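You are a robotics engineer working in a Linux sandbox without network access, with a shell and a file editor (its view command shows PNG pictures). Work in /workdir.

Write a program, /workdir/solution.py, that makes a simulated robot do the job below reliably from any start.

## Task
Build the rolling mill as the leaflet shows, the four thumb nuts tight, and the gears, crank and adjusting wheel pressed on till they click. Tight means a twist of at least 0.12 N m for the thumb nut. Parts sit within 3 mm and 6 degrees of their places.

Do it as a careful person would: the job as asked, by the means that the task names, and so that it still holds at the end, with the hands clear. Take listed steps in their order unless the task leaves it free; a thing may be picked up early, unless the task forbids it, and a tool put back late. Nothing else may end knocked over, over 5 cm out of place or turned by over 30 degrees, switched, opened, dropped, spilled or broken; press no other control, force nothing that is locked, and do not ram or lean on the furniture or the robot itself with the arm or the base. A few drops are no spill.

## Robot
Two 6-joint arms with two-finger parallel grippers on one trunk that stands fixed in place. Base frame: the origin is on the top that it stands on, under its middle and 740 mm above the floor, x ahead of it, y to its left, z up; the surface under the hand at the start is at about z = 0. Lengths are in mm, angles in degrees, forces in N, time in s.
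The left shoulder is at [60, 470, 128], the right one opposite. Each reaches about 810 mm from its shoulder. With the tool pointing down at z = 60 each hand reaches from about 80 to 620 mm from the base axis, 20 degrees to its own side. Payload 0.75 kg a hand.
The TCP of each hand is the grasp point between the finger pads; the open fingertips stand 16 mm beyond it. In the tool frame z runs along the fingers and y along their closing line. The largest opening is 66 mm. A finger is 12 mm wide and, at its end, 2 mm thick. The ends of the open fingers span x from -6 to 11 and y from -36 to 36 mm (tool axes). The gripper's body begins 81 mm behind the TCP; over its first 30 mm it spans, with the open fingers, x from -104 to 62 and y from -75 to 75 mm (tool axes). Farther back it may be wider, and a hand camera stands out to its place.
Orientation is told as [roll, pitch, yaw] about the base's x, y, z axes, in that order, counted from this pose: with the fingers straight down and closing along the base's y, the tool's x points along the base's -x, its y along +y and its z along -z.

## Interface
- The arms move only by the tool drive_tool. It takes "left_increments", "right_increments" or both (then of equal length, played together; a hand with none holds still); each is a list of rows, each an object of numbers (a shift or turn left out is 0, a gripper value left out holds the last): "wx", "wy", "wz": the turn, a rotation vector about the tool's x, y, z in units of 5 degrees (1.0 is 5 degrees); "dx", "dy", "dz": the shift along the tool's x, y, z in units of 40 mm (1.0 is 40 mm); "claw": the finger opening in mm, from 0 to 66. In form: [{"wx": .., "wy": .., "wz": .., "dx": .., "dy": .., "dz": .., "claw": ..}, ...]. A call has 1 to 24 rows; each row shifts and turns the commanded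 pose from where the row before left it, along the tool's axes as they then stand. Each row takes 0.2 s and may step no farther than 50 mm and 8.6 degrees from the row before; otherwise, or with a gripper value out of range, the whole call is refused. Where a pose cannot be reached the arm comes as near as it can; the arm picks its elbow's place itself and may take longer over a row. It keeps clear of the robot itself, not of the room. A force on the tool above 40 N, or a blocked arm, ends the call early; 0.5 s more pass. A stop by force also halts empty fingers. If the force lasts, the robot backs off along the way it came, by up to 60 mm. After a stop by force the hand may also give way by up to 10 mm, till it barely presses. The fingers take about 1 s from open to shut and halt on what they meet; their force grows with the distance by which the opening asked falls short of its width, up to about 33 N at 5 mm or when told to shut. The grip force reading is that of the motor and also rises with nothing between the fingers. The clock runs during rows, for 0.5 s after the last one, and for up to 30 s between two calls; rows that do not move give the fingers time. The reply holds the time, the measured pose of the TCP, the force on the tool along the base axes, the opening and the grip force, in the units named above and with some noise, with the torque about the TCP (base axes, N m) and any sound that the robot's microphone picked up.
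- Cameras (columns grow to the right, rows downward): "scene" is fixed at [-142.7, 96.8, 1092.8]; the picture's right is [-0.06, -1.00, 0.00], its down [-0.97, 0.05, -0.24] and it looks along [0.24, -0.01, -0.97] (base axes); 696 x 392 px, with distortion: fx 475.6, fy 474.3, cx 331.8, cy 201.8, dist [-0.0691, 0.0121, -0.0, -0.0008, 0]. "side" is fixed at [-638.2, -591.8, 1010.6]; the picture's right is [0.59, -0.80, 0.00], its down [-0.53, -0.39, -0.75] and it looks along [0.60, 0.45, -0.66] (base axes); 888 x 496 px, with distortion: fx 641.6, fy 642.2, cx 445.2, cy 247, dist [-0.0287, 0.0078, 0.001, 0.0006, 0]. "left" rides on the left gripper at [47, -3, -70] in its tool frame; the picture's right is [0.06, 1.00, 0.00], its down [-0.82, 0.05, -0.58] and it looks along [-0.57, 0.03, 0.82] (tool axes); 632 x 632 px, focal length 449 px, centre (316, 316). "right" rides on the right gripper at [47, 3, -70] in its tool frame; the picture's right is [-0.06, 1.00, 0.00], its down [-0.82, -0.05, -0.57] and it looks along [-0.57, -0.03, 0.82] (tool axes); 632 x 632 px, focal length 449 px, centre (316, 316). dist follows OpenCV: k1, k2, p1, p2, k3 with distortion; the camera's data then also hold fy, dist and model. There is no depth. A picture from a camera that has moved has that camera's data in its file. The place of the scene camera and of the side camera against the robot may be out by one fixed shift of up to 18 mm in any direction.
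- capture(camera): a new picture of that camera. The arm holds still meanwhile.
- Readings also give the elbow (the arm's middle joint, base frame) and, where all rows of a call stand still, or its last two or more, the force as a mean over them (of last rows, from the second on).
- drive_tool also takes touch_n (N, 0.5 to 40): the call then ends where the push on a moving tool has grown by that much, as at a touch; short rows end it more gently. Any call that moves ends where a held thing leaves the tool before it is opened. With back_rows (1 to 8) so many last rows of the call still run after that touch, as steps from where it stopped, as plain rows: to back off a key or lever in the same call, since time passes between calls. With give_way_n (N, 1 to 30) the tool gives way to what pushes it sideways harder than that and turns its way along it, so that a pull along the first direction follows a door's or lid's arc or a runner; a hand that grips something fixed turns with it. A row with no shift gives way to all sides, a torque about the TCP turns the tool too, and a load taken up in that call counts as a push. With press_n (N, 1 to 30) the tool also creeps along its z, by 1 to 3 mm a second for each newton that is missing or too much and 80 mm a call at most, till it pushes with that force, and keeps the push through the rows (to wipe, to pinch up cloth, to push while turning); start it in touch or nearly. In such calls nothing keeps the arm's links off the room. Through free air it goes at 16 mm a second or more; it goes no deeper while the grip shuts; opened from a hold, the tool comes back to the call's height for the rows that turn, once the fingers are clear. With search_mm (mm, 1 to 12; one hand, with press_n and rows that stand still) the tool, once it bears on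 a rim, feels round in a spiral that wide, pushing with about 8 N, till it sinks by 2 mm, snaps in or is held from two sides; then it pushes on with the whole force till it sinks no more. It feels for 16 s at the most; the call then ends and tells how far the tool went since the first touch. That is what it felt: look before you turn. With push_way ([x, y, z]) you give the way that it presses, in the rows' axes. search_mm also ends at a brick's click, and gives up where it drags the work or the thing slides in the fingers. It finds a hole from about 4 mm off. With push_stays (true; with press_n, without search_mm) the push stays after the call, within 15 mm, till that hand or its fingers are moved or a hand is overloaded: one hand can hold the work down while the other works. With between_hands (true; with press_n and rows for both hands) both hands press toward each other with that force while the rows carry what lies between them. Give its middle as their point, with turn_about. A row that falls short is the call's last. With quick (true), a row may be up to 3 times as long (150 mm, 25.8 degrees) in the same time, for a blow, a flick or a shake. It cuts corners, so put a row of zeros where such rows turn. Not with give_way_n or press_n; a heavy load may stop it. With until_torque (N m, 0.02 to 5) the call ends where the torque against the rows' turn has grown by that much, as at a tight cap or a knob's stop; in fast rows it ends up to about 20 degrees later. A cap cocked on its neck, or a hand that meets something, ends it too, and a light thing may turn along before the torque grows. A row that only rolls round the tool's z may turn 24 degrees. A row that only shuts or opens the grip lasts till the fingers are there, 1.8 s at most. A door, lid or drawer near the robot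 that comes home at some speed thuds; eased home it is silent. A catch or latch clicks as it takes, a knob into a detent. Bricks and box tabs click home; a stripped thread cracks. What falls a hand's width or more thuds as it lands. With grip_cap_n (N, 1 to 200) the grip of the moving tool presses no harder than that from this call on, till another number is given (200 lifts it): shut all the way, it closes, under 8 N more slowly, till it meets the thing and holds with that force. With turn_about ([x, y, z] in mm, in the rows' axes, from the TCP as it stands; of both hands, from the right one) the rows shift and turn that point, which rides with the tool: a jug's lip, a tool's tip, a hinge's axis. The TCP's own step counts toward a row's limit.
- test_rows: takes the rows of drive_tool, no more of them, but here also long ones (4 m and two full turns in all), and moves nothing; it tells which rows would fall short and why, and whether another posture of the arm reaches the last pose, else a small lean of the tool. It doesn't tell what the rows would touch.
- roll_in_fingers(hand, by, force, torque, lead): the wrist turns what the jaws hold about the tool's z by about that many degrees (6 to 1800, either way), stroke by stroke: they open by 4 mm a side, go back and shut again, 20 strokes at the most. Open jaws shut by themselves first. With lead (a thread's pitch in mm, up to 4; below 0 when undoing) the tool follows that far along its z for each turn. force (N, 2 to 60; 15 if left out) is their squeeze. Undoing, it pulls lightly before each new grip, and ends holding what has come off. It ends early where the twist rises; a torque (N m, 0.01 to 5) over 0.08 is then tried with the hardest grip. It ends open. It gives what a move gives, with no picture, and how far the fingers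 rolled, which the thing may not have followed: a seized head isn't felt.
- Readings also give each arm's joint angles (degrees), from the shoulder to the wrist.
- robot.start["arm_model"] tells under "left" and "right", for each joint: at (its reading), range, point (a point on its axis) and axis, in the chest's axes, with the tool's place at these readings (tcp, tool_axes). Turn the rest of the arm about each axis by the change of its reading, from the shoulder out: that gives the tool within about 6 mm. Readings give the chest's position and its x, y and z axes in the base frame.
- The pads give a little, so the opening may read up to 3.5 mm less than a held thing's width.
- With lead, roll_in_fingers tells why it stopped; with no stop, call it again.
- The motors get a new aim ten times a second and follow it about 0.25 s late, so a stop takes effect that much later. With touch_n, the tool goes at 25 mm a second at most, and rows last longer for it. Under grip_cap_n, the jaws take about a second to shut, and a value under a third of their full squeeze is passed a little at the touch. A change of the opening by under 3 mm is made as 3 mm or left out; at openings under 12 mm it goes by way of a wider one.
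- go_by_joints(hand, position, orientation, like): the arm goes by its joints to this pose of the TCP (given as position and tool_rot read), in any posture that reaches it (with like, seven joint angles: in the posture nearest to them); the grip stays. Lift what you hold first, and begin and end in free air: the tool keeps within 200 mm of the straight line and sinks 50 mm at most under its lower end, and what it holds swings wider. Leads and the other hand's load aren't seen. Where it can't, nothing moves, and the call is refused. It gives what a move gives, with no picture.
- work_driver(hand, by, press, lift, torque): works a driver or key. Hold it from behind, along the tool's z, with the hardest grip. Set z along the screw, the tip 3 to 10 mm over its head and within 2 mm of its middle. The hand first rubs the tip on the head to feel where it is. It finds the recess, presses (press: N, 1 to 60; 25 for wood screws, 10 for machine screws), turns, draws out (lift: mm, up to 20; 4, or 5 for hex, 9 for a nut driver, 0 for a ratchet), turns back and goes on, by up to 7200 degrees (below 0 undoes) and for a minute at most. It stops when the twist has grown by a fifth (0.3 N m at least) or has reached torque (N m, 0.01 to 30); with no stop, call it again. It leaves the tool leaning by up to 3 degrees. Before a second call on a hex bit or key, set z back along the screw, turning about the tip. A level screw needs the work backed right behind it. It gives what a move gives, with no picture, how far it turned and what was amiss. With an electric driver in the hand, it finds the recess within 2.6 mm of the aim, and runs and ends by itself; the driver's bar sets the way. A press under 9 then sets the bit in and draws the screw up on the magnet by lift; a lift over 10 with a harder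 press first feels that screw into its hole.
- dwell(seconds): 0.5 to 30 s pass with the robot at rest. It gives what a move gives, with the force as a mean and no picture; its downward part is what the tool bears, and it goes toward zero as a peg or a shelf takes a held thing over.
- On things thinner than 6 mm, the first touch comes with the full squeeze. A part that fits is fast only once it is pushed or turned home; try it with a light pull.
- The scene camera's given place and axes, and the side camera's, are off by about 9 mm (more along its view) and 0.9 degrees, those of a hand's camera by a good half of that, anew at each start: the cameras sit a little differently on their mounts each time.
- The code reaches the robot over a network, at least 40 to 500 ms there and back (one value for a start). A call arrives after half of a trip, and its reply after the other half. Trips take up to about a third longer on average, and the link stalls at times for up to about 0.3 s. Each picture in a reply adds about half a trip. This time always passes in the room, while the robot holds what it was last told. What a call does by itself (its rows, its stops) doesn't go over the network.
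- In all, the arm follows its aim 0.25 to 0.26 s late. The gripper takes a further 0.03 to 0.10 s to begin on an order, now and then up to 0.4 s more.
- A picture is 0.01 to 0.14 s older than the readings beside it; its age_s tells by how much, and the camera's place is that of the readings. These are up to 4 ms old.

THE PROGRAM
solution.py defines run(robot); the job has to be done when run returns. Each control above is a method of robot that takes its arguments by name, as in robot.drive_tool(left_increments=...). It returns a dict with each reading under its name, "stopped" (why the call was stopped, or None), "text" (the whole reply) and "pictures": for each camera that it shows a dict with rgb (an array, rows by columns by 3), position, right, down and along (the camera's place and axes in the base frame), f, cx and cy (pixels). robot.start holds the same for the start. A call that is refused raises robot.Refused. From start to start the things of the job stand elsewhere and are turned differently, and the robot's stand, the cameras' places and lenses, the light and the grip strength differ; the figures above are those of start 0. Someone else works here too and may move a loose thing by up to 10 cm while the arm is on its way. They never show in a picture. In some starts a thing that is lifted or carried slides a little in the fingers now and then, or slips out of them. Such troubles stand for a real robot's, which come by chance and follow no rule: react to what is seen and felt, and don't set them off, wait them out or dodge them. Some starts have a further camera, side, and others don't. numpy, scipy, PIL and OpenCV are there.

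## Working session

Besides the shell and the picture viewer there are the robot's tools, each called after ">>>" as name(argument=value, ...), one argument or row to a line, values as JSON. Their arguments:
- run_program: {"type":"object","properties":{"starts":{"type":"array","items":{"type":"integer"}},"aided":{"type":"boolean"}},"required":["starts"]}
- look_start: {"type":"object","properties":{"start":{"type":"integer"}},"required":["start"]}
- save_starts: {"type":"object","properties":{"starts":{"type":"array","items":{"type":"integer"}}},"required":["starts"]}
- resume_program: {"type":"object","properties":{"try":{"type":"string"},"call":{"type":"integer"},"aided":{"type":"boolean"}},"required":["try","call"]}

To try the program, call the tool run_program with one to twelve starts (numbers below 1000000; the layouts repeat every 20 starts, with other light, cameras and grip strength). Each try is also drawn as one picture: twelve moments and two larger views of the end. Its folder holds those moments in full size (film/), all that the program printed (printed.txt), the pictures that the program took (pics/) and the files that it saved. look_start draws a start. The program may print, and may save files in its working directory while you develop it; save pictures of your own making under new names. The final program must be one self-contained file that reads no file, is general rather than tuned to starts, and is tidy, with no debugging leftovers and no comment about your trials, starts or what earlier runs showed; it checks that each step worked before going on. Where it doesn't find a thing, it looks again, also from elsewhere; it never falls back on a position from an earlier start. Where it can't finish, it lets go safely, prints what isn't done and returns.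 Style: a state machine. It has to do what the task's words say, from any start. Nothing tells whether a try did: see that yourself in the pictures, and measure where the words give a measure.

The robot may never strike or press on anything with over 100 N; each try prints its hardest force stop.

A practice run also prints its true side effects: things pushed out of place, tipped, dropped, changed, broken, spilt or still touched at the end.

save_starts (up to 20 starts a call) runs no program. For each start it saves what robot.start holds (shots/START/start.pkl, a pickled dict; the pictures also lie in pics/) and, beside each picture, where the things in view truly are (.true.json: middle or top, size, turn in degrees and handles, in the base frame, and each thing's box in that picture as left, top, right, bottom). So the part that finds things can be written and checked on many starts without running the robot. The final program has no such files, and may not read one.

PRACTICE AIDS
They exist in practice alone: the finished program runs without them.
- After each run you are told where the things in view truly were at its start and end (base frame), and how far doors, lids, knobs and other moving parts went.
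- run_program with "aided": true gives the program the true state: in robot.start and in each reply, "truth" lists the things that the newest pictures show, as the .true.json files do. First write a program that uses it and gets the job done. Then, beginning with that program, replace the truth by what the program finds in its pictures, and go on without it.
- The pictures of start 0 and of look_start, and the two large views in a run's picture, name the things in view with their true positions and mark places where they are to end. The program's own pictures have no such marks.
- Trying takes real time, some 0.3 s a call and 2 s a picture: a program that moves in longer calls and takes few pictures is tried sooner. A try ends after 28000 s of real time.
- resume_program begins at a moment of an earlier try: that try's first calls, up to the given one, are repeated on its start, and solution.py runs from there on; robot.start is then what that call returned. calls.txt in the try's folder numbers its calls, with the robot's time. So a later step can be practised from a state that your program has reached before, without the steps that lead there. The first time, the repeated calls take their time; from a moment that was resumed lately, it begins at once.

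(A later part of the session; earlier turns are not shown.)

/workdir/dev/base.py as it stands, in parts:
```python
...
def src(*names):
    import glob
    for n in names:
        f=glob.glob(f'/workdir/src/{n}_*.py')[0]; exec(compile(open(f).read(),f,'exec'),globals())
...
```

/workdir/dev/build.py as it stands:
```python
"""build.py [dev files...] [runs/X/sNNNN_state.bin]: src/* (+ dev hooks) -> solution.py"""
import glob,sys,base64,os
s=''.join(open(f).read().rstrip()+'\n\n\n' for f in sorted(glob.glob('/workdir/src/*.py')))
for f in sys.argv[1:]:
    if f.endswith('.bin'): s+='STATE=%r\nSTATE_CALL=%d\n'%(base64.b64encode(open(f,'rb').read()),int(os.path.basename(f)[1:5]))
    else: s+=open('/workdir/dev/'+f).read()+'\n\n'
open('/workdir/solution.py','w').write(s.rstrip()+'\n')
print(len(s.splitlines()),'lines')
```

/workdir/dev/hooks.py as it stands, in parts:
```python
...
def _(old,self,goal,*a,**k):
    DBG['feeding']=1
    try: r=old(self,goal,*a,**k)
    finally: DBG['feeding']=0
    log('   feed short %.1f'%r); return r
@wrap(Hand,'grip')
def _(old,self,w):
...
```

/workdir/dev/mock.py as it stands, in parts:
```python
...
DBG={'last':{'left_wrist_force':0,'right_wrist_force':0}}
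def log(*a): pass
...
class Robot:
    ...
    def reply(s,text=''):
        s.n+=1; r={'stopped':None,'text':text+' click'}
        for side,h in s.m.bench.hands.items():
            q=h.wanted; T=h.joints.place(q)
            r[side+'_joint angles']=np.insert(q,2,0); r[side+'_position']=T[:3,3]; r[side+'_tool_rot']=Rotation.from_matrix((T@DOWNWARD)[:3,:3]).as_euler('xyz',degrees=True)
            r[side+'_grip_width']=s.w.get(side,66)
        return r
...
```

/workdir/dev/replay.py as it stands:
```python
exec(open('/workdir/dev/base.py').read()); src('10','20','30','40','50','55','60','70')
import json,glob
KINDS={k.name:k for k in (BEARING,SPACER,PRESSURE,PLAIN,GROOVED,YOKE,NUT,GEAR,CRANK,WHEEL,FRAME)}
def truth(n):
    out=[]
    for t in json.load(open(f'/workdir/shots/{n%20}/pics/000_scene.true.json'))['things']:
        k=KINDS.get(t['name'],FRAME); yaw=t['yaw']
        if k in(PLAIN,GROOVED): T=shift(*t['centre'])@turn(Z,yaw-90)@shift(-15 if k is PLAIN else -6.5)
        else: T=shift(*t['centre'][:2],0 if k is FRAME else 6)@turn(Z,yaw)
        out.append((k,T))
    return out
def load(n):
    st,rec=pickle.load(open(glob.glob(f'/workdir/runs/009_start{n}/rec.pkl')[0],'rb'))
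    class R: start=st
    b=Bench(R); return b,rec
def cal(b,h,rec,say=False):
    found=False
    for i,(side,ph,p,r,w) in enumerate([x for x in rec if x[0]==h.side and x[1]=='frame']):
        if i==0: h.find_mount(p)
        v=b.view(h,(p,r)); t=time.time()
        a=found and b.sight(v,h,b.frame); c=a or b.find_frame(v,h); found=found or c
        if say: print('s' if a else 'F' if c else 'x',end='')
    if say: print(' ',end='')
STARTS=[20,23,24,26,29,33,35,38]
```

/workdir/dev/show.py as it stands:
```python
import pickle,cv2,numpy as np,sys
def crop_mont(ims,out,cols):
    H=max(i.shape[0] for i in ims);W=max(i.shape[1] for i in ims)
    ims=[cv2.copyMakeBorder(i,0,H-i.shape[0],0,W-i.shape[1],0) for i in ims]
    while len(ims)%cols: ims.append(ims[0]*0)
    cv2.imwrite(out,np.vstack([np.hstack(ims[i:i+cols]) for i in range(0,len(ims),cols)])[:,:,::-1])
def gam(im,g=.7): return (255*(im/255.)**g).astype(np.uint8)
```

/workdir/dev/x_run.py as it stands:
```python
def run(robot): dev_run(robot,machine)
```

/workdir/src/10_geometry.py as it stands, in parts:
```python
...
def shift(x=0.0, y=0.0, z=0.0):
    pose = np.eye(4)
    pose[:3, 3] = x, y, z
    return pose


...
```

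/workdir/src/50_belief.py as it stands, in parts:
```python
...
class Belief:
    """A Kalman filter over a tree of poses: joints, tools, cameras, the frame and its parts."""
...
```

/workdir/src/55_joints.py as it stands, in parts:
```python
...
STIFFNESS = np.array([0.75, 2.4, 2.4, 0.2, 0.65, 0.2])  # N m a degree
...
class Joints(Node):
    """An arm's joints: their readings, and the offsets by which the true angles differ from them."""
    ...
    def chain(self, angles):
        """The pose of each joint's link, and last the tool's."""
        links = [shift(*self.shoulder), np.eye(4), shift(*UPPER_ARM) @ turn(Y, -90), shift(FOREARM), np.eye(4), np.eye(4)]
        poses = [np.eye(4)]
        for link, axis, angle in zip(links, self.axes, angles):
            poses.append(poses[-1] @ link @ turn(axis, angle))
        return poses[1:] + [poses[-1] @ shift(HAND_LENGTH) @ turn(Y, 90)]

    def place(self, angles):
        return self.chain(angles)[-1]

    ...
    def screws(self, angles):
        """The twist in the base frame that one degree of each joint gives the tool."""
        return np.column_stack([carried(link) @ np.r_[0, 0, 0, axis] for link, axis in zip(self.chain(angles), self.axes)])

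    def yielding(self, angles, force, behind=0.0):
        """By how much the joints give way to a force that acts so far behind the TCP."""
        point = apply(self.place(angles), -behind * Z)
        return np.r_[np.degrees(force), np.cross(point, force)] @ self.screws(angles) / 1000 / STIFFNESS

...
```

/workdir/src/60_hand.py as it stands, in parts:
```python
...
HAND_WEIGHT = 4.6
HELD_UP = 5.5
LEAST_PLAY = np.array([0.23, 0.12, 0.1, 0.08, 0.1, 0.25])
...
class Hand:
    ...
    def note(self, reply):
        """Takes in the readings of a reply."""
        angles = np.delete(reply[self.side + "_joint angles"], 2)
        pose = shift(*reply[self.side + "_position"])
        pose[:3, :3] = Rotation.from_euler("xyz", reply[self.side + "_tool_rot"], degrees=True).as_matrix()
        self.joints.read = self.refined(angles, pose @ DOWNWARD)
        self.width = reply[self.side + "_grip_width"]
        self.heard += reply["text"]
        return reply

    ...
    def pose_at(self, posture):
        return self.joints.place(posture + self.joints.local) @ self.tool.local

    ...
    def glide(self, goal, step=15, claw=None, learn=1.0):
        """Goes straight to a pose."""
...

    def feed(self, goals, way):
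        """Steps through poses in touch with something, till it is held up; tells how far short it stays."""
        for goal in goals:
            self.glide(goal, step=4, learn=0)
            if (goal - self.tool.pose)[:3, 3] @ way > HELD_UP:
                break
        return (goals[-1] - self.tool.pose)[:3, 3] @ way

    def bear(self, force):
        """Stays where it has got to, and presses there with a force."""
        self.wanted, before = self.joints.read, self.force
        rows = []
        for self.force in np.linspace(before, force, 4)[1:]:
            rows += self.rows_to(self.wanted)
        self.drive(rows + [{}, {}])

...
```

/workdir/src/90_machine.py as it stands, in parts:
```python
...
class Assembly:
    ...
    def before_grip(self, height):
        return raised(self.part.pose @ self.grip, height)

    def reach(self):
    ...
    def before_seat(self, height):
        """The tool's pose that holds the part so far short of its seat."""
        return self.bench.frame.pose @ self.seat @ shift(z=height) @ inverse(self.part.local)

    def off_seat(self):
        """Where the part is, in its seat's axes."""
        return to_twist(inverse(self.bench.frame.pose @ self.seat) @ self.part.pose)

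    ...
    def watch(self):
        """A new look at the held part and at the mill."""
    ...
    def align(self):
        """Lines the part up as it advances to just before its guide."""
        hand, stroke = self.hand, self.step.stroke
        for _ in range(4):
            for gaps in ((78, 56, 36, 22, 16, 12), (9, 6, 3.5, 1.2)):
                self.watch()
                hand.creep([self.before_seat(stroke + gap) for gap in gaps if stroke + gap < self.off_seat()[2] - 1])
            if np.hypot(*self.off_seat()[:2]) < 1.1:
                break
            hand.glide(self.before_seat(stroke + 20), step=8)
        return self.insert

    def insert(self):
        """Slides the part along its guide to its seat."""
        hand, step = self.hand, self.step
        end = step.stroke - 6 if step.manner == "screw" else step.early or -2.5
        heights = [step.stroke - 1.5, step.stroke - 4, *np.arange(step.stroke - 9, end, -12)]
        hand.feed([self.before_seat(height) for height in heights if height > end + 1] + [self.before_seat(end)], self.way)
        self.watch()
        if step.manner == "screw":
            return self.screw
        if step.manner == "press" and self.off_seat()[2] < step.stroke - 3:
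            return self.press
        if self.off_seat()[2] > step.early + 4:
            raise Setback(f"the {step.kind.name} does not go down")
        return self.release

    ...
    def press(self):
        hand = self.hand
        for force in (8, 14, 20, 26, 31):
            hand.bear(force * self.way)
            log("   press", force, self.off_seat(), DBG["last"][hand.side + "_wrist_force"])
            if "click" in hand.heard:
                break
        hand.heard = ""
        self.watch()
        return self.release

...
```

```bash
cd /workdir; cat dev/sagfit.py | head -30; cat > /tmp/k.py <<'EOF'
exec(open('/workdir/dev/base.py').read()); src('10','50','55')
import glob
for run in sorted(glob.glob('runs/017_*')):
  A=pickle.load(open(run+'/arm.pkl','rb'))
  for side in('left','right'):
    J=Joints(Belief(),1 if side=='right' else -1); D=[];T=[];S=[]
    for c,s,st,held,cmd,read,sg,want,F,M,lead in A:
        if s!=side: continue
        p=J.place(read)[:3,3]; F=np.array(F); M=np.array(M)
        tau=np.r_[np.degrees(F),np.cross(p,F)+1000*M]@J.screws(read)/1000
        tau=np.r_[F/1000,np.radians(np.cross(p,F)/1000+M)]@J.screws(read)*57.3
        D.append(cmd-read);T.append(tau);S.append(J.yielding(read,-4.6*Z,100)*STIFFNESS)
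    D,T,S=map(np.array,(D,T,S)); out=''
    for j in range(6):
        X=np.c_[D[:,j],S[:,j],np.ones(len(D))]; w=np.linalg.lstsq(X,T[:,j],rcond=None)[0]; out+=' | k%.2f g%.2f r%.2f/%.2f'%(-w[0],w[1],np.std(T[:,j]-X@w),T[:,j].std())
    print(run[-2:],side[0],len(D),out)
EOF
python3 /tmp/k.py
```

```text
exec(open('/workdir/dev/replay.py').read())
def feats(J,q):
    ch=J.chain(q); S=J.screws(q)
    pts=[ch[2][:3,3],ch[3][:3,3],apply(ch[-1],np.array([0,0,-100.])),ch[-1][:3,3]]
    G=np.array([(S[:3].T+np.radians(np.cross(S[3:].T,p)))[:,2] for p in pts])  # dz per degree
    G[0,2:]=0; G[1,3:]=0
    return G
for d in sorted(sum([glob.glob('/workdir/runs/%s*'%a) for a in sys.argv[1:]],[])):
    A=pickle.load(open(d+'/arm.pkl','rb'))
    for side in ('left','right'):
        J=Joints(Belief(),1 if side=='right' else -1); R=[a for a in A if a[1]==side]; rows=[]
        for p,a in zip(R,R[1:]):
            if a[2] in('lower','press','screw') or a[3]: continue
            rows.append((a[4]-a[5],a[6],a[5]-p[5],feats(J,a[5])))
        o=''
        for j in range(6):
            r=[x for x in rows if x[2][j]*x[1][j]>.5]
            if len(r)<7: o+=' | -'; continue
            y=np.array([x[0][j] for x in r]); s=np.array([x[1][j] for x in r]); g=np.array([x[3][2,j] for x in r])
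            M=np.c_[g,s,np.ones(len(r))] if j in(1,2,4) else np.c_[s,np.ones(len(r))]
            c=np.linalg.lstsq(M,y,rcond=None)[0]; o+=' | %s ±%.2f'%(c,(y-M@c).std())
        print(d[-2:],side[0],o)
20 l 91  | k0.35 g0.00 r0.20/0.23 | k0.78 g-0.36 r0.74/0.85 | k1.51 g-0.34 r0.72/1.01 | k0.01 g-0.05 r0.13/0.13 | k0.09 g1.37 r0.54/0.54 | k0.08 g0.00 r0.04/0.05Traceback (most recent call last):
  File "/tmp/k.py", line 9, in <module>
    p=J.place(read)[:3,3]; F=np.array(F); M=np.array(M)
      ~~~~~~~^^^^^^
  File "/workdir/src/55_joints.py", line 30, in place
    return self.chain(angles)[-1]
           ~~~~~~~~~~^^^^^^^^
  File "/workdir/src/55_joints.py", line 26, in chain
    poses.append(poses[-1] @ link @ turn(axis, angle))
                                    ~~~~^^^^^^^^^^^^^
  File "/workdir/src/10_geometry.py", line 13, in turn
    pose[:3, :3] = cv2.Rodrigues(np.asarray(axis, float) * np.radians(degrees))[0]
                   ~~~~~~~~~~~~~^^^^^^^^^^^^^^^^^^^^^^^^^^^^^^^^^^^^^^^^^^^^^^^
cv2.error: OpenCV(4.12.0) /io/opencv/modules/calib3d/src/calibration_base.cpp:131: error: (-2:Unspecified error) in function 'void cv::Rodrigues(cv::InputArray, cv::OutputArray, cv::OutputArray)'
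> Input matrix must be 1x3 or 3x1 for a rotation vector, or 3x3 for a rotation matrix:
>     '((srcSz == Size(3, 1) || srcSz == Size(1, 3)) && srccn == 1) || (srcSz == Size(1, 1) && srccn == 3) || (srcSz == Size(3, 3) && srccn == 1)'
> where
>     'srcSz' is [3 x 91]
```

```bash
cd /workdir; for s in 26 28; do echo "--- $s"; grep -E "feed|== (insert|release|choose)" runs/017_start$s/log.txt | cut -c11-175 | head -44; done
```

```text
--- 26
] == choose bottom bearing 
] == insert bottom bearing inhand [-1.56 -0.04 -0.41  0.03  0.01 -0.03] off seat [ 0.33 -0.47 96.29  0.06 -0.22  0.06]
]      feed lag [-0.9 -0.2  0.8  0.1  0.1  0.1] dq [ 0.1 -0.2  0.4 -0.  -0.2 -0. ] F [2.6, -8.2, 1.1]
]      feed lag [-0.7 -0.1 -0.1  0.1 -0.   0.1] dq [ 0.1 -0.2  0.3 -0.1 -0.1 -0. ] F [1.9, -9.5, 0.2]
]      feed lag [ 0.3 -0.3 -3.9 -0.  -0.2  0.1] dq [ 0.  -0.1 -0.6 -0.   0.5 -0. ] F [2.7, -10.9, 0.7]
]      feed lag [-0.  -0.4 -1.9 -0.  -0.   0. ] dq [ 0.  -0.  -0.4  0.   0.3  0. ] F [3.0, -10.0, 0.4]
]      feed lag [-0.3 -0.3 -3.4 -0.   0.1 -0. ] dq [ 0.  -0.  -0.6  0.1  0.7  0. ] F [2.1, -10.4, -0.2]
]      feed lag [-0.1 -0.1 -0.3  0.1  0.2 -0. ] dq [ 0.   0.2 -0.4 -0.   0.4  0.1] F [1.9, -6.1, -0.5]
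]      feed lag [-0.9  0.2  3.2  0.2  0.5 -0.1] dq [ 0.   0.3  0.  -0.   0.1  0.1] F [0.2, -2.8, 0.1]
]      feed lag [-0.4  0.   0.2  0.2  0.5 -0.1] dq [ 0.   0.4 -0.6 -0.   0.8  0.1] F [1.3, -1.8, 1.0]
]      feed lag [-0.4 -0.4 -2.6  0.   0.4 -0.1] dq [ 0.   0.2 -0.8  0.1  1.   0.1] F [0.9, -0.4, 1.0]
]      feed lag [-0.6 -0.2 -2.4  0.   0.4 -0.2] dq [ 0.   0.1 -0.7  0.1  0.9  0.2] F [2.3, -3.3, 4.4]
]      feed lag [-0.7 -0.2  2.2  0.   0.4 -0.2] dq [ 0.   0.3 -0.1  0.1  0.2  0.2] F [1.3, -2.2, 10.1]
]    feed short 2.2
] == release bottom bearing inhand [-1.49 -0.03  0.02  0.09 -0.4  -0.27] off seat [ 0.12  0.14 -0.37  0.47  0.45  0.16]
] == choose bottom bearing  off seat [ 0.09 -0.16 -0.05  0.49  0.56  0.09]
] == insert bottom bearing inhand [-1.58 -0.1   0.18 -0.42 -0.45 -0.14] off seat [-0.06 -0.08 94.08  0.05  0.12  0.05]
]      feed lag [ 0.3  0.  -0.2  0.  -0.1  0.1] dq [-0.  -0.  -0.   0.1  0.1 -0.1] F [1.0, -3.0, 1.9]
]      feed lag [ 0.2  0.7 -1.5  0.1 -0.1  0.2] dq [ 0.1  0.  -0.3  0.1  0.4 -0.1] F [1.8, -3.5, -0.5]
]      feed lag [-0.1  1.2 -1.5 -0.1 -0.2 -0.1] dq [ 0.1  0.2 -0.6  0.   0.6  0.2] F [0.9, -3.8, 0.9]
]      feed lag [ 0.3  1.1  1.8 -0.2 -0.5 -0. ] dq [ 0.2  0.5 -0.4 -0.1  0.5  0.2] F [0.6, -1.0, 0.8]
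]      feed lag [ 0.5  0.9  1.7 -0.2 -0.3  0. ] dq [ 0.2  0.3 -0.1 -0.1  0.2  0.2] F [0.7, -0.4, 1.6]
]      feed lag [ 0.5  0.8  2.5 -0.3 -0.4 -0. ] dq [ 0.2  0.4 -0.2 -0.2  0.2  0.3] F [1.1, -1.5, 0.8]
]      feed lag [ 0.5  0.5  2.  -0.3 -0.2  0. ] dq [ 0.2  0.3 -0.  -0.2  0.   0.2] F [0.7, -0.4, 1.0]
]      feed lag [ 0.6  1.3  2.3 -0.3 -0.5  0.1] dq [ 0.2  0.5 -0.3 -0.1  0.4  0.2] F [1.4, -2.2, 1.3]
]      feed lag [ 0.5  1.   0.9 -0.3 -0.2  0.1] dq [ 0.2  0.2 -0.2 -0.2  0.2  0.2] F [0.8, -0.6, 0.4]
]      feed lag [ 0.7  0.8  0.7 -0.1 -0.1  0. ] dq [ 0.2  0.1 -0.  -0.1  0.1  0.2] F [-0.2, -0.7, 1.4]
]      feed lag [ 1.1  0.8  4.  -0.1 -0.1 -0.1] dq [ 0.2  0.3  0.4 -0.1 -0.5  0.3] F [-1.0, 1.7, 7.6]
]    feed short 4.0
] == release bottom bearing inhand [-1.63 -0.08  0.43 -0.43 -0.21 -0.14] off seat [ 0.28 -0.44  1.73 -0.49 -0.27  0.13]
] == choose plain roller  off seat [ 0.16 -0.21 -0.64  0.45  0.08 -0.32]
] == insert plain roller inhand [-1.32  0.01 -1.56 -0.01  1.85  0.22] off seat [ 0.4  -0.29 16.34 -0.05 -0.38  0.17]
]      feed lag [-0.4 -0.9 -1.5 -0.1 -0.2  0.3] dq [-0.2 -0.1 -0.1  0.1  0.   0.1] F [-0.5, -1.1, -2.8]
]      feed lag [-0.3 -0.9 -0.7 -0.1 -0.1  0.3] dq [-0.1 -0.  -0.1  0.   0.   0.2] F [0.8, 1.8, -3.0]
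]      feed lag [-0.1 -1.2  1.   0.1  0.   0.3] dq [-0.2  0.3 -0.3  0.1  0.1  0.2] F [0.3, 1.0, -2.8]
]      feed lag [-0.8  0.4  4.2  0.4  0.2  0.5] dq [-0.1  0.4  0.2  0.1 -0.1  0.3] F [-0.3, 2.8, 3.6]
]    feed short 4.2
] == release plain roller inhand [-1.4   0.   -1.55 -0.    1.96  0.25] off seat [-0.53 -0.69  1.15  0.35  0.15  0.42]
] == choose spacer bearing  off seat [ 0.24 -0.41  0.48  0.    0.43  0.15]
] == insert spacer bearing inhand [-2.41  0.01 -0.29  0.38 -0.2  -0.24] off seat [-0.16  0.35 76.77  0.29 -0.21  0.08]
]      feed lag [-0.7  0.   3.1  0.1 -0.   0.1] dq [-0.1  0.1  0.5  0.1 -0.6 -0.1] F [-0.9, -0.5, -2.0]
]      feed lag [-0.2  0.1  5.4  0.1 -0.1  0.1] dq [-0.  -0.1  1.2  0.1 -1.  -0.1] F [1.5, -7.0, 0.5]
]      feed lag [ 0.   0.7  6.1  0.1 -0.   0.1] dq [ 0.  -0.2  1.5  0.1 -1.3 -0.1] F [1.9, -7.5, -0.2]
]    feed short 71.3
--- 28
] == choose bottom bearing 
] == insert bottom bearing inhand [-1.6  -0.02  0.66  0.16  0.15 -0.  ] off seat [ 0.03 -0.16 96.25 -0.02  0.03 -0.03]
]      feed lag [ 0.6  0.2  1.2 -0.  -0.1 -0.1] dq [ 0.  -0.1  0.5 -0.  -0.3  0.1] F [1.8, -9.5, 0.1]
]      feed lag [-0.1 -0.   2.5  0.1 -0.3 -0.2] dq [-0.   0.3  0.   0.  -0.   0.1] F [3.5, -9.3, 1.2]
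]      feed lag [-0.   0.8  4.2  0.2 -0.3 -0.3] dq [ 0.   0.2  0.4  0.1 -0.3  0.3] F [2.3, -7.7, 0.0]
]      feed lag [-0.2  1.1  2.4  0.1 -0.3 -0.3] dq [ 0.1  0.2  0.1  0.  -0.   0.5] F [1.4, -8.5, -1.0]
]      feed lag [ 0.1  1.1  3.9  0.2 -0.4 -0.3] dq [ 0.1  0.3  0.2  0.1 -0.1  0.4] F [2.4, -6.9, -0.2]
]      feed lag [-0.1  1.3  5.   0.2 -0.5 -0.3] dq [ 0.1  0.5  0.1  0.  -0.1  0.5] F [1.9, -4.1, 0.3]
]      feed lag [ 0.3  1.3  5.4  0.1 -0.6 -0.3] dq [ 0.2  0.5  0.2 -0.1 -0.1  0.5] F [0.2, 1.2, 0.3]
]      feed lag [ 0.1  1.2  2.2 -0.1 -0.1 -0.3] dq [ 0.2 -0.   0.5 -0.1 -0.4  0.5] F [0.0, 0.9, 0.5]
]      feed lag [-0.1  1.1  2.4 -0.1 -0.2 -0.2] dq [ 0.2  0.1  0.2 -0.2 -0.2  0.4] F [0.3, -0.3, 0.4]
]      feed lag [ 0.1  1.1  2.6 -0.1 -0.3 -0.2] dq [ 0.2  0.2  0.1 -0.1 -0.1  0.4] F [0.7, -1.1, 1.3]
]      feed lag [ 0.2  1.3  3.  -0.1 -0.2 -0.2] dq [ 0.2  0.1  0.3 -0.1 -0.3  0.4] F [0.0, 0.4, 0.6]
]    feed short 2.9
] == release bottom bearing inhand [-1.64 -0.02  0.72  0.21  0.1   0.18] off seat [ 0.43 -0.07  1.1  -0.14 -0.22 -0.5 ]
] == choose bottom bearing  off seat [-0.06 -0.53  0.57  0.84  0.31 -0.37]
] == insert bottom bearing inhand [ 0.62 -0.03 -0.03 -0.14  0.25  0.11] off seat [ 0.22  0.07 96.33  0.11 -0.01 -0.03]
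]      feed lag [-0.2  0.3  0.1 -0.2  0.1 -0.1] dq [-0.1  0.1 -0.1  0.1  0.2  0. ] F [1.0, -0.8, 2.3]
]      feed lag [-0.  -0.6  0.5 -0.3  0.1 -0.1] dq [-0.1  0.1 -0.1  0.2  0.2 -0. ] F [1.1, -0.6, 1.6]
]      feed lag [-0.  -0.5  0.5 -0.3  0.1 -0.1] dq [-0.1  0.1 -0.1  0.2  0.2 -0. ] F [2.1, -1.6, 1.3]
]      feed lag [ 0.4 -0.7  1.2 -0.3  0.2 -0. ] dq [ 0.   0.3 -0.2  0.2  0.2 -0. ] F [1.1, -1.1, 0.9]
]      feed lag [ 0.2 -0.7  1.3 -0.4  0.3 -0.1] dq [-0.   0.3 -0.3  0.2  0.3  0. ] F [1.6, -0.5, 0.6]
]      feed lag [ 0.2 -0.6  1.  -0.4  0.1 -0. ] dq [-0.1  0.2 -0.1  0.3  0.1 -0.1] F [1.2, -0.9, 0.8]
]      feed lag [ 0.4 -0.6  0.5 -0.5  0.1  0. ] dq [-0.1  0.3 -0.3  0.5  0.3 -0.3] F [1.8, -1.5, 1.6]
]      feed lag [ 0.3 -0.9  1.1 -0.6  0.2 -0. ] dq [-0.1  0.4 -0.3  0.5  0.4 -0.3] F [1.8, -1.0, 0.4]
]      feed lag [ 0.2 -0.8  1.  -0.5  0.1 -0.1] dq [-0.1  0.3 -0.2  0.5  0.2 -0.2] F [0.9, 0.4, 0.7]
]      feed lag [-0.1 -0.8  1.3 -0.6  0.1 -0. ] dq [-0.2  0.3 -0.1  0.5  0.2 -0.3] F [1.7, -1.1, 1.1]
]      feed lag [-0.2 -0.8  3.8 -0.6  0.2 -0.1] dq [-0.1  0.5  0.   0.5 -0.1 -0.3] F [0.1, 0.8, 8.0]
]    feed short 3.8
] == release bottom bearing inhand [ 0.47 -0.06  0.91  0.07  0.94  0.26] off seat [-0.45  0.48  0.45  0.17  0.39 -0.24]
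] == choose plain roller  off seat [ 0.13  0.34 -0.53 -0.16  0.16  0.06]
] == insert plain roller inhand [-0.06 -0.05 -0.38 -0.08 -0.07  0.18] off seat [ 0.24 -0.23 17.11  0.01 -0.02 -0.08]
]      feed lag [ 0.5  0.  -0.7  0.  -0.1 -0.1] dq [-0.  -0.  -0.1  0.  -0.  -0.1] F [0.6, 0.3, -2.3]
]      feed lag [ 0.5  0.1  0.   0.  -0.1 -0.1] dq [ 0.   0.  -0.   0.  -0.1 -0.1] F [-0.5, -1.2, -2.2]
]      feed lag [ 0.7  0.1  0.6 -0.1 -0.  -0.1] dq [ 0.   0.1 -0.1 -0.1 -0.  -0. ] F [0.2, 1.9, -2.2]
]      feed lag [-0.1  0.5  2.7  0.1  0.2 -0.2] dq [ 0.   0.3  0.1  0.  -0.2 -0.2] F [0.0, 0.4, 3.2]
]    feed short 2.7
] == release plain roller inhand [ 0.12 -0.01 -0.82 -0.11  0.79  0.23] off seat [ 0.98 -0.48  0.72  0.04 -0.66 -0.21]
] == choose spacer bearing  off seat [-0.35 -0.27 -1.48 -0.    0.34 -0.1 ]
] == insert spacer bearing inhand [-0.86  0.   -0.45  0.06 -0.09 -0.18] off seat [-0.18 -0.13 76.4   0.04 -0.07 -0.18]
]      feed lag [-0.1 -0.1  2.3  0.  -0.1  0.1] dq [-0.   0.1  0.3  0.  -0.3 -0.1] F [2.3, -8.2, -1.9]
]      feed lag [ 0.2  0.1  2.5  0.1 -0.1  0.2] dq [-0.  -0.   0.5  0.1 -0.4 -0.2] F [3.4, -10.3, 0.7]
]      feed lag [-0.1  0.6  5.   0.3 -0.3  0.3] dq [-0.   0.3  0.5  0.2 -0.4 -0.3] F [1.3, -5.3, -0.5]
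]      feed lag [-0.1  0.9  4.2  0.2 -0.2  0.3] dq [ 0.   0.2  0.5  0.2 -0.4 -0.3] F [2.1, -7.8, -0.8]
```

```bash
cd /workdir; cat > /tmp/k.py <<'EOF'
exec(open('/workdir/dev/base.py').read()); src('10','50','55')
import glob
for run in sorted(glob.glob('runs/017_*')):
  A=pickle.load(open(run+'/arm.pkl','rb')); o=''
  for c,s,st,held,cmd,read,sg,want,F,M,lead in A:
    J=Joints(Belief(),1 if s=='right' else -1)
    if st=='grasp' and held: o+=' %s %.1f (Fz %.1f)'%(held[:6],(J.place(read)-J.place(want))[2,3],F[2])
  print(run[-2:],o)
  for side in('left','right'):
    J=Joints(Belief(),1 if side=='right' else -1); D=[];TT=[];S=[]
    for c,s,st,held,cmd,read,sg,want,F,M,lead in A:
        if s!=side: continue
        p=J.place(read)[:3,3]; F=np.array(F); M=np.array(M)
        tau=np.r_[F/1000,np.radians(np.cross(p,F)/1000+M)]@J.screws(read)*57.3
        D.append(cmd-read);TT.append(tau);S.append(J.yielding(read,-4.6*Z,100))
    D,TT,S=map(np.array,(D,TT,S)); out=''
    dD,dT=np.diff(D+S,axis=0),np.diff(TT,axis=0)
    for j in range(6):
        out+=' | %.2f r%.2f'%(-dT[:,j].std()/dD[:,j].std()*np.sign(dT[:,j]@dD[:,j]),np.corrcoef(dT[:,j],dD[:,j])[0,1])
    print('  ',side[0],len(D),out)
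EOF
python3 /tmp/k.py
```

```text
20  bottom -0.6 (Fz -4.4) bottom -0.4 (Fz -4.8) plain  1.2 (Fz -8.2)
   l 91  | 1.18 r-0.26 | 1.92 r-0.36 | 2.48 r-0.71 | 0.83 r-0.14 | 2.10 r-0.02 | 0.20 r-0.50
   r 29  | 1.30 r-0.09 | -1.29 r0.08 | 1.96 r-0.80 | 0.63 r-0.35 | -2.61 r0.47 | 0.16 r-0.64
21  bottom 1.4 (Fz -4.7)
   l 32  | -0.96 r0.05 | -0.97 r0.44 | 2.56 r-0.84 | 0.72 r-0.38 | -3.49 r0.48 | 0.20 r-0.43
   r 8  | 1.50 r-0.61 | -0.84 r0.59 | 2.30 r-0.72 | -0.33 r0.33 | -3.95 r0.36 | 0.21 r-0.93
26  bottom 0.6 (Fz -5.5) bottom 0.4 (Fz -3.9) plain  1.2 (Fz -7.7) spacer -0.0 (Fz -6.1)
   l 99  | 1.36 r-0.37 | 1.81 r-0.07 | 2.44 r-0.58 | 0.92 r-0.20 | 2.58 r-0.05 | 0.19 r-0.58
   r 37  | 1.68 r-0.44 | 2.21 r-0.18 | 2.61 r-0.78 | 0.77 r-0.09 | 3.40 r-0.12 | 0.21 r-0.65
28  bottom 0.5 (Fz -5.3) bottom 0.2 (Fz -5.1) plain  1.2 (Fz -7.5) spacer 0.2 (Fz -5.1)
   l 95  | 1.23 r-0.31 | 1.65 r-0.08 | 2.14 r-0.53 | -0.72 r0.00 | -2.44 r0.09 | 0.20 r-0.55
   r 36  | 1.36 r-0.05 | 2.14 r-0.06 | 2.11 r-0.80 | 0.54 r-0.06 | -3.01 r0.33 | 0.16 r-0.53
```

```bash
cd /workdir; python3 - <<'EOF'
p='src/60_hand.py'; s=open(p).read()
a=s.index("    def feed(self"); b=s.index("    def bear(self")
s=s[:a]+'''    def feed(self, goal, way):
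        """Goes to a pose along a direction, in touch with a guide, till it is there or held up."""
        left = (goal - self.pose_at(self.wanted))[:3, 3] @ way
        for step in itertools.chain((2.5, 2.5, 5), itertools.repeat(12)):
            left -= np.clip(left - 1, 2.5, step)
            self.glide(shift(*-left * way) @ goal, step=4, learn=0)
            if -self.felt @ way > HELD_UP or (goal - self.tool.pose)[:3, 3] @ way < 1 or left < -9:
                return

'''+s[b:]
s=s.replace("HELD_UP = 5.5","HELD_UP = 12.0")
s=s.replace('''        self.heard += reply["text"]''','''        self.felt = np.array(reply[self.side + "_wrist_force"])
        self.heard += reply["text"]''')
open(p,'w').write(s)
p='src/90_machine.py'; s=open(p).read()
a=s.index("        end = step.stroke - 6 if"); b=s.index("        self.watch()\n        if step.manner == \"screw\"")
s=s[:a]+'''        hand.feed(self.before_seat(step.stroke - 4 if step.manner == "screw" else step.early), self.way)
'''+s[b:]
s=s.replace('''        for force in (8, 14, 20, 26, 31):
            hand.bear(force * self.way)
            log("   press", force, self.off_seat(), DBG["last"][hand.side + "_wrist_force"])
            if "click" in hand.heard:
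''','''        for force in range(4, 60, 4):
            hand.bear(force * self.way)
            log("   press", force, self.off_seat(), hand.felt)
            if "click" in hand.heard or -hand.felt @ self.way > 31:
''')
open(p,'w').write(s)
p='dev/hooks.py'; s=open(p).read()
s=s.replace("    log('   feed short %.1f'%r); return r\n","    return r\n"); open(p,'w').write(s)
p='dev/mock.py'; s=open(p).read()
s=s.replace("r[side+'_grip_width']=","r[side+'_wrist_force']=[0,0,0]; r[side+'_grip_width']="); open(p,'w').write(s)
EOF
python3 dev/mock.py 1; python3 dev/build.py hooks.py x_run.py; ls runs/017_start28/*.bin
```

```text
1 [203.  16.] -117 calls 522 q3 42 38s ['release pressu gap -1.9 col12', 'grasp thumb  gap 2.5 col14', 'grasp thumb  gap 2.5 col14', 'g14', 'g14', 'c14', 'a0']
1584 lines
runs/017_start28/s0032_choose.bin
runs/017_start28/s0044_carry.bin
runs/017_start28/s0053_insert.bin
runs/017_start28/s0070_choose.bin
runs/017_start28/s0083_carry.bin
runs/017_start28/s0094_insert.bin
runs/017_start28/s0111_choose.bin
runs/017_start28/s0124_carry.bin
runs/017_start28/s0137_insert.bin
runs/017_start28/s0147_choose.bin
runs/017_start28/s0160_carry.bin
runs/017_start28/s0170_insert.bin
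```

>>> run_program(
  starts=[20,21,26,28],
)

```text
start 20: the program ran to its end; ended at 794 s after 478 calls; force stops 0; side effects: mill nut is still touched; picture: runs/018_start20/film.png
truly, at the start (base frame, mm): mill frame middle [129.0, 60.0, 73.0], turned -80.0 degrees; bottom bearing middle [68.0, 297.0, 16.0], turned -90.0 degrees; bottom bearing middle [153.0, 297.0, 16.0], turned -90.0 degrees; spacer bearing middle [68.0, 245.0, 23.0], turned -90.0 degrees; spacer bearing middle [153.0, 245.0, 23.0], turned -90.0 degrees; pressure block middle [67.0, 193.0, 17.0], turned -90.0 degrees; pressure block middle [152.0, 193.0, 17.0], turned -90.0 degrees; plain roller middle [210.0, -248.0, 22.0], turned -5.0 degrees; grooved roller middle [276.0, -246.0, 22.0], turned -5.0 degrees; yoke middle [234.0, 244.0, 22.0], turned -90.0 degrees; thumb nut middle [36.0, -149.0, 13.0], turned -95.0 degrees; thumb nut middle [31.0, -201.0, 13.0], turned -95.0 degrees; thumb nut middle [26.0, -252.0, 13.0], turned -95.0 degrees; thumb nut middle [21.0, -304.0, 13.0], turned -95.0 degrees; gear middle [151.0, -163.0, 13.0], turned -95.0 degrees; gear middle [145.0, -229.0, 13.0], turned -95.0 degrees
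truly, at the end (base frame, mm): mill frame middle [129.0, 60.0, 73.0], turned -80.0 degrees; bottom bearing middle [122.0, 99.0, 60.0], turned -80.0 degrees; bottom bearing middle [136.0, 20.0, 60.0], turned -80.0 degrees; spacer bearing middle [122.0, 99.0, 87.0], turned 100.0 degrees; spacer bearing middle [136.0, 20.0, 87.0], turned -80.0 degrees; pressure block middle [137.0, 20.0, 114.0], turned -80.0 degrees; pressure block middle [122.0, 99.0, 114.0], turned -80.0 degrees; plain roller middle [131.0, 45.0, 70.0], turned 10.0 degrees; grooved roller middle [130.0, 54.0, 103.0], turned 11.0 degrees; yoke middle [129.0, 60.0, 140.0], turned -80.0 degrees; thumb nut middle [36.0, -149.0, 13.0], turned -95.0 degrees; thumb nut middle [31.0, -201.0, 13.0], turned -95.0 degrees; thumb nut middle [101.0, 96.0, 164.0], turned -102.0 degrees; thumb nut middle [21.0, -304.0, 13.0], turned -95.0 degrees; gear middle [151.0, -163.0, 13.0], turned -95.0 degrees; gear middle [145.0, -229.0, 13.0], turned -95.0 degrees
SETBACK align the thumb nut is not seen in the fingers
real 1451 s, 478 calls

start 21: the program ran to its end; ended at 830 s after 447 calls; force stops 0; side effects: none; picture: runs/018_start21/film.png
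truly, at the start (base frame, mm): mill frame middle [203.0, 16.0, 73.0], turned -117.0 degrees; bottom bearing middle [55.0, 284.0, 16.0], turned -82.0 degrees; bottom bearing middle [139.0, 296.0, 16.0], turned -82.0 degrees; spacer bearing middle [62.0, 232.0, 23.0], turned -82.0 degrees; spacer bearing middle [146.0, 244.0, 23.0], turned -82.0 degrees; pressure block middle [70.0, 181.0, 17.0], turned -82.0 degrees; pressure block middle [154.0, 193.0, 17.0], turned -82.0 degrees; plain roller middle [213.0, -228.0, 22.0], turned 1.0 degrees; grooved roller middle [278.0, -218.0, 22.0], turned 1.0 degrees; yoke middle [227.0, 256.0, 22.0], turned -82.0 degrees; thumb nut middle [29.0, -148.0, 13.0], turned -89.0 degrees; thumb nut middle [30.0, -200.0, 13.0], turned -89.0 degrees; thumb nut middle [31.0, -252.0, 13.0], turned -89.0 degrees; thumb nut middle [32.0, -304.0, 13.0], turned -89.0 degrees; gear middle [145.0, -150.0, 13.0], turned -89.0 degrees; gear middle [146.0, -216.0, 13.0], turned -89.0 degrees
truly, at the end (base frame, mm): mill frame middle [203.0, 16.0, 73.0], turned -117.0 degrees; bottom bearing middle [185.0, -19.0, 60.0], turned 63.0 degrees; bottom bearing middle [222.0, 52.0, 60.0], turned -117.0 degrees; spacer bearing middle [221.0, 52.0, 87.0], turned 63.0 degrees; spacer bearing middle [184.0, -19.0, 87.0], turned -117.0 degrees; pressure block middle [185.0, -19.0, 114.0], turned 63.0 degrees; pressure block middle [221.0, 52.0, 114.0], turned -117.0 degrees; plain roller middle [196.0, 2.0, 70.0], turned -27.0 degrees; grooved roller middle [200.0, 11.0, 103.0], turned -27.0 degrees; yoke middle [203.0, 17.0, 140.0], turned -117.0 degrees; thumb nut middle [29.0, -148.0, 13.0], turned -89.0 degrees; thumb nut middle [202.0, 62.0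, 150.0], turned 92.0 degrees; thumb nut middle [31.0, -252.0, 13.0], turned -89.0 degrees; thumb nut middle [32.0, -304.0, 13.0], turned -89.0 degrees; gear middle [145.0, -150.0, 13.0], turned -89.0 degrees; gear middle [146.0, -216.0, 13.0], turned -89.0 degrees
SETBACK check the thumb nut is not on its seat
real 1557 s, 447 calls

start 26: the program ran to its end; ended at 501 s after 278 calls; force stops 0; side effects: mill mid is still touched; picture: runs/018_start26/film.png
truly, at the start (base frame, mm): mill frame middle [169.0, -1.0, 73.0], turned -61.0 degrees; bottom bearing middle [69.0, 294.0, 16.0], turned -103.0 degrees; bottom bearing middle [152.0, 275.0, 16.0], turned -103.0 degrees; spacer bearing middle [58.0, 243.0, 23.0], turned -103.0 degrees; spacer bearing middle [141.0, 225.0, 23.0], turned -103.0 degrees; pressure block middle [47.0, 192.0, 17.0], turned -103.0 degrees; pressure block middle [130.0, 174.0, 17.0], turned -103.0 degrees; plain roller middle [216.0, -251.0, 22.0], turned -3.0 degrees; grooved roller middle [282.0, -246.0, 22.0], turned -3.0 degrees; yoke middle [220.0, 207.0, 22.0], turned -103.0 degrees; thumb nut middle [38.0, -158.0, 13.0], turned -93.0 degrees; thumb nut middle [36.0, -210.0, 13.0], turned -93.0 degrees; thumb nut middle [33.0, -262.0, 13.0], turned -93.0 degrees; thumb nut middle [30.0, -314.0, 13.0], turned -93.0 degrees; gear middle [154.0, -169.0, 13.0], turned -93.0 degrees; gear middle [150.0, -234.0, 13.0], turned -93.0 degrees
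truly, at the end (base frame, mm): mill frame middle [169.0, -2.0, 73.0], turned -61.0 degrees; bottom bearing middle [150.0, 34.0, 60.0], turned -61.0 degrees; bottom bearing middle [189.0, -36.0, 60.0], turned 119.0 degrees; spacer bearing middle [147.0, 34.0, 161.0], turned -61.0 degrees; spacer bearing middle [188.0, -37.0, 87.0], turned 119.0 degrees; pressure block middle [47.0, 192.0, 17.0], turned -103.0 degrees; pressure block middle [130.0, 174.0, 17.0], turned -103.0 degrees; plain roller middle [176.0, -13.0, 70.0], turned 29.0 degrees; grooved roller middle [282.0, -246.0, 22.0], turned -3.0 degrees; yoke middle [220.0, 207.0, 22.0], turned -103.0 degrees; thumb nut middle [38.0, -158.0, 13.0], turned -93.0 degrees; thumb nut middle [36.0, -210.0, 13.0], turned -93.0 degrees; thumb nut middle [33.0, -262.0, 13.0], turned -93.0 degrees; thumb nut middle [30.0, -314.0, 13.0], turned -93.0 degrees; gear middle [154.0, -169.0, 13.0], turned -93.0 degrees; gear middle [150.0, -234.0, 13.0], turned -93.0 degrees
SETBACK insert the spacer bearing does not go down
real 762 s, 278 calls

start 28: the program ran to its end; ended at 802 s after 500 calls; force stops 0; side effects: none; picture: runs/018_start28/film.png
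truly, at the start (base frame, mm): mill frame middle [173.0, 8.0, 73.0], turned -94.0 degrees; bottom bearing middle [84.0, 275.0, 16.0], turned -80.0 degrees; bottom bearing middle [168.0, 291.0, 16.0], turned -80.0 degrees; spacer bearing middle [94.0, 224.0, 23.0], turned -80.0 degrees; spacer bearing middle [177.0, 240.0, 23.0], turned -80.0 degrees; pressure block middle [103.0, 173.0, 17.0], turned -80.0 degrees; pressure block middle [187.0, 189.0, 17.0], turned -80.0 degrees; plain roller middle [216.0, -234.0, 22.0], turned 3.0 degrees; grooved roller middle [280.0, -222.0, 22.0], turned 3.0 degrees; yoke middle [257.0, 254.0, 22.0], turned -80.0 degrees; thumb nut middle [29.0, -160.0, 13.0], turned -87.0 degrees; thumb nut middle [31.0, -212.0, 13.0], turned -87.0 degrees; thumb nut middle [34.0, -264.0, 13.0], turned -87.0 degrees; thumb nut middle [37.0, -316.0, 13.0], turned -87.0 degrees; gear middle [145.0, -158.0, 13.0], turned -87.0 degrees; gear middle [148.0, -224.0, 13.0], turned -87.0 degrees
truly, at the end (base frame, mm): mill frame middle [173.0, 8.0, 73.0], turned -94.0 degrees; bottom bearing middle [175.0, 48.0, 60.0], turned 86.0 degrees; bottom bearing middle [170.0, -32.0, 60.0], turned -94.0 degrees; spacer bearing middle [176.0, 49.0, 87.0], turned 86.0 degrees; spacer bearing middle [171.0, -31.0, 87.0], turned -94.0 degrees; pressure block middle [176.0, 49.0, 114.0], turned -94.0 degrees; pressure block middle [170.0, -32.0, 114.0], turned -94.0 degrees; plain roller middle [172.0, -6.0, 70.0], turned -4.0 degrees; grooved roller middle [173.0, 3.0, 103.0], turned -4.0 degrees; yoke middle [173.0, 9.0, 140.0], turned -94.0 degrees; thumb nut middle [29.0, -160.0, 13.0], turned -87.0 degrees; thumb nut middle [154.0, 50.0, 149.0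], turned -158.0 degrees; thumb nut middle [34.0, -264.0, 13.0], turned -87.0 degrees; thumb nut middle [37.0, -316.0, 13.0], turned -87.0 degrees; gear middle [145.0, -158.0, 13.0], turned -87.0 degrees; gear middle [148.0, -224.0, 13.0], turned -87.0 degrees
SETBACK check the thumb nut is not on its seat
real 1728 s, 500 calls
```

```bash
cd /workdir; echo --- 21; tail -62 runs/018_start21/log.txt | grep -v "sight . \(bottom\|spacer\|pressure\|plain\|grooved\)" | grep -v "^left_\|^right_\|^chest\|^t:" | cut -c1-420; echo --- 28; tail -40 runs/018_start28/log.txt | grep -v "sight . \(bottom\|spacer\|pressure\|plain\|grooved\)" | grep -v "^left_\|^right_\|^chest\|^t:" | cut -c1-420
```

```text
--- 21
[ 420 1257]    sight l thumb nut True 0.71  707 [-0.03 -0.35  0.17 -0.46  0.13 -0.  ]
[ 424 1262]    creep l 4 off [ 0.8 -0.5 -0.5 -0.1  0.   0.1]
[ 424 1262] == grasp thumb nut 
[ 425 1270]    grip 0 -> 19.5 31.6
[ 427 1280]    sight l thumb nut True 0.56  642 [ 0.04  0.2  -0.35 -0.73  1.32 -0.  ]
[ 427 1280] == carry thumb nut inhand [ 0.59 -0.3   0.34 -0.36 -1.46 -0.  ]
[ 428 1284]    travel l [200.56  59.98 198.59] off [-0.95  1.94  4.09  0.39  0.02  0.05] q [ 71.  16.  75.   0.  90. -63.]
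[ 428 1284] == align thumb nut inhand [ 0.59 -0.3   0.34 -0.36 -1.46 -0.  ]
[ 429 1286]    sight l thumb nut True 0.54  641 [ 0.1   0.02  0.21 -0.04 -0.71 -0.  ]
[ 429 1286]    sight l frame True 0.75 1388 [-0.51  0.47 -0.09  0.05  0.06 -0.07]
[ 429 1287]    sight l yoke True 0.66  982 [-0.29  0.18 -0.38 -0.03 -0.27 -0.09]
[ 432 1294]    creep l 3 off [-0.4  0.3  2.1 -0.3  0.1 -0.2]
[ 433 1296]    sight l thumb nut True 0.55  640 [-0.07 -0.05 -0.08 -0.05 -0.08  0.  ]
[ 433 1296]    sight l frame True 0.77 1294 [-0.4   0.07  0.47  0.04  0.06  0.06]
[ 433 1297]    sight l yoke True 0.67  935 [-0.19  0.1  -0.21  0.05 -0.24 -0.09]
[ 437 1311]    creep l 4 off [ 0.4  0.3 -1.8  0.2 -0.1 -0. ]
[ 437 1311] == insert thumb nut inhand [ 0.37 -0.34  0.24 -0.64 -0.74 -0.01] off seat [ 0.4   0.3   8.87  0.21 -0.14 -0.03]
[ 438 1318]      feed lag [ 0.4  0.3  1.8  0.2 -0.1 -0. ] dq [ 0.  -0.1  0.4  0.1 -0.6  0. ] F [-0.6, -0.9, 6.6]
[ 439 1326]      feed lag [ 0.4  0.2  4.2 -0.  -0.1 -0. ] dq [ 0.   0.2  0.6  0.1 -0.7  0. ] F [-0.2, -0.4, 11.3]
[ 440 1333]      feed lag [ 0.3  0.2  6.6 -0.3  0.  -0. ] dq [ 0.   0.5  0.6  0.  -0.7  0. ] F [-0.9, 1.7, 12.4]
[ 441 1336]    sight l thumb nut True 0.68  628 [-0.11 -0.02  0.16  0.05  0.31  0.  ]
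[ 441 1336]    sight l frame True 0.74 1247 [-0.03  0.01  0.34 -0.01  0.04  0.06]
[ 441 1336]    sight l yoke True 0.73  813 [-0.04  0.05 -0.01 -0.02 -0.06 -0.03]
[ 441 1336] == screw thumb nut inhand [ 0.35 -0.32  0.12 -0.52 -1.03 -0.  ] off seat [ 0.01 -0.    9.09 -0.24  0.28  0.06]
[ 443 1550]   <roll_in_fingers> fingers rolled: 183.0 | strokes: 5
[ 443 1550] ip_width: 66.0
fingers rolled: 183.0
strokes: 5 [  -0.32    2.27    1.57    3.09    1.53 -112.3 ]
[ 445 1554] == check thumb nut 
[ 446 1555]    grip 66 -> 66.0 0.1
[ 447 1557]    sight l frame True 0.79  390 [-0.01  0.61  0.11  0.05 -0.07 -0.01]
[ 447 1557]    sight l thumb nut True 0.67  735 [ 0.21  0.2   7.54  0.35 -0.43 -0.02]
[ 447 1557] SETBACK the thumb nut is not on its seat
--- 28
[ 490 1350]    creep l 4 off [-0.5  0.7 -2.1  0.1  0.5 -0.1]
[ 490 1350] == insert thumb nut inhand [ 0.26 -0.06  0.47 -0.3  -1.33 -0.  ] off seat [-0.49  0.72  8.56  0.08  0.51 -0.07]
[ 491 1359]      feed lag [-0.4  0.7  1.6 -0.   0.1  0. ] dq [ 0.1  0.1  0.2 -0.  -0.3  0.1] F [1.1, -1.7, 8.8]
[ 492 1368]      feed lag [-0.3  0.7  4.  -0.  -0.2  0.1] dq [ 0.1  0.4  0.2  0.  -0.4 -0. ] F [0.8, -0.5, 11.7]
[ 493 1376]      feed lag [-0.2  0.7  6.4 -0.2 -0.6  0.1] dq [ 0.1  0.7  0.2 -0.  -0.3 -0. ] F [0.7, 2.0, 13.4]
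[ 494 1378]    sight l thumb nut True 0.67  649 [ 1.34  0.27  0.06  0.32 -0.62 -0.  ]
[ 494 1379]    sight l frame True 0.75 1732 [ 0.26 -0.03 -0.21  0.05 -0.17  0.14]
[ 494 1379]    sight l yoke True 0.65  640 [-0.12  0.01 -0.1   0.03  0.1  -0.41]
[ 494 1379] == screw thumb nut inhand [-0.64 -0.15  0.36 -0.44 -2.01 -0.  ] off seat [ 0.44 -0.29  8.75  0.26 -1.17  0.15]
[ 496 1723]   <roll_in_fingers> fingers rolled: 630.0 | strokes: 9
[ 496 1723] ip_width: 65.5
fingers rolled: 630.0
strokes: 9 [  0.04  -1.25   6.56  -2.15  -0.89 -87.64]
[ 498 1726] == check thumb nut 
[ 499 1727]    grip 66 -> 65.5 0.2
[ 500 1728]    sight l frame True 0.75 1487 [-0.1   0.34  0.16  0.01  0.03  0.06]
[ 500 1728]    sight l thumb nut True 0.77  687 [ 0.04 -0.11  5.94 -0.39  0.17  0.  ]
[ 500 1728] SETBACK the thumb nut is not on its seat
```

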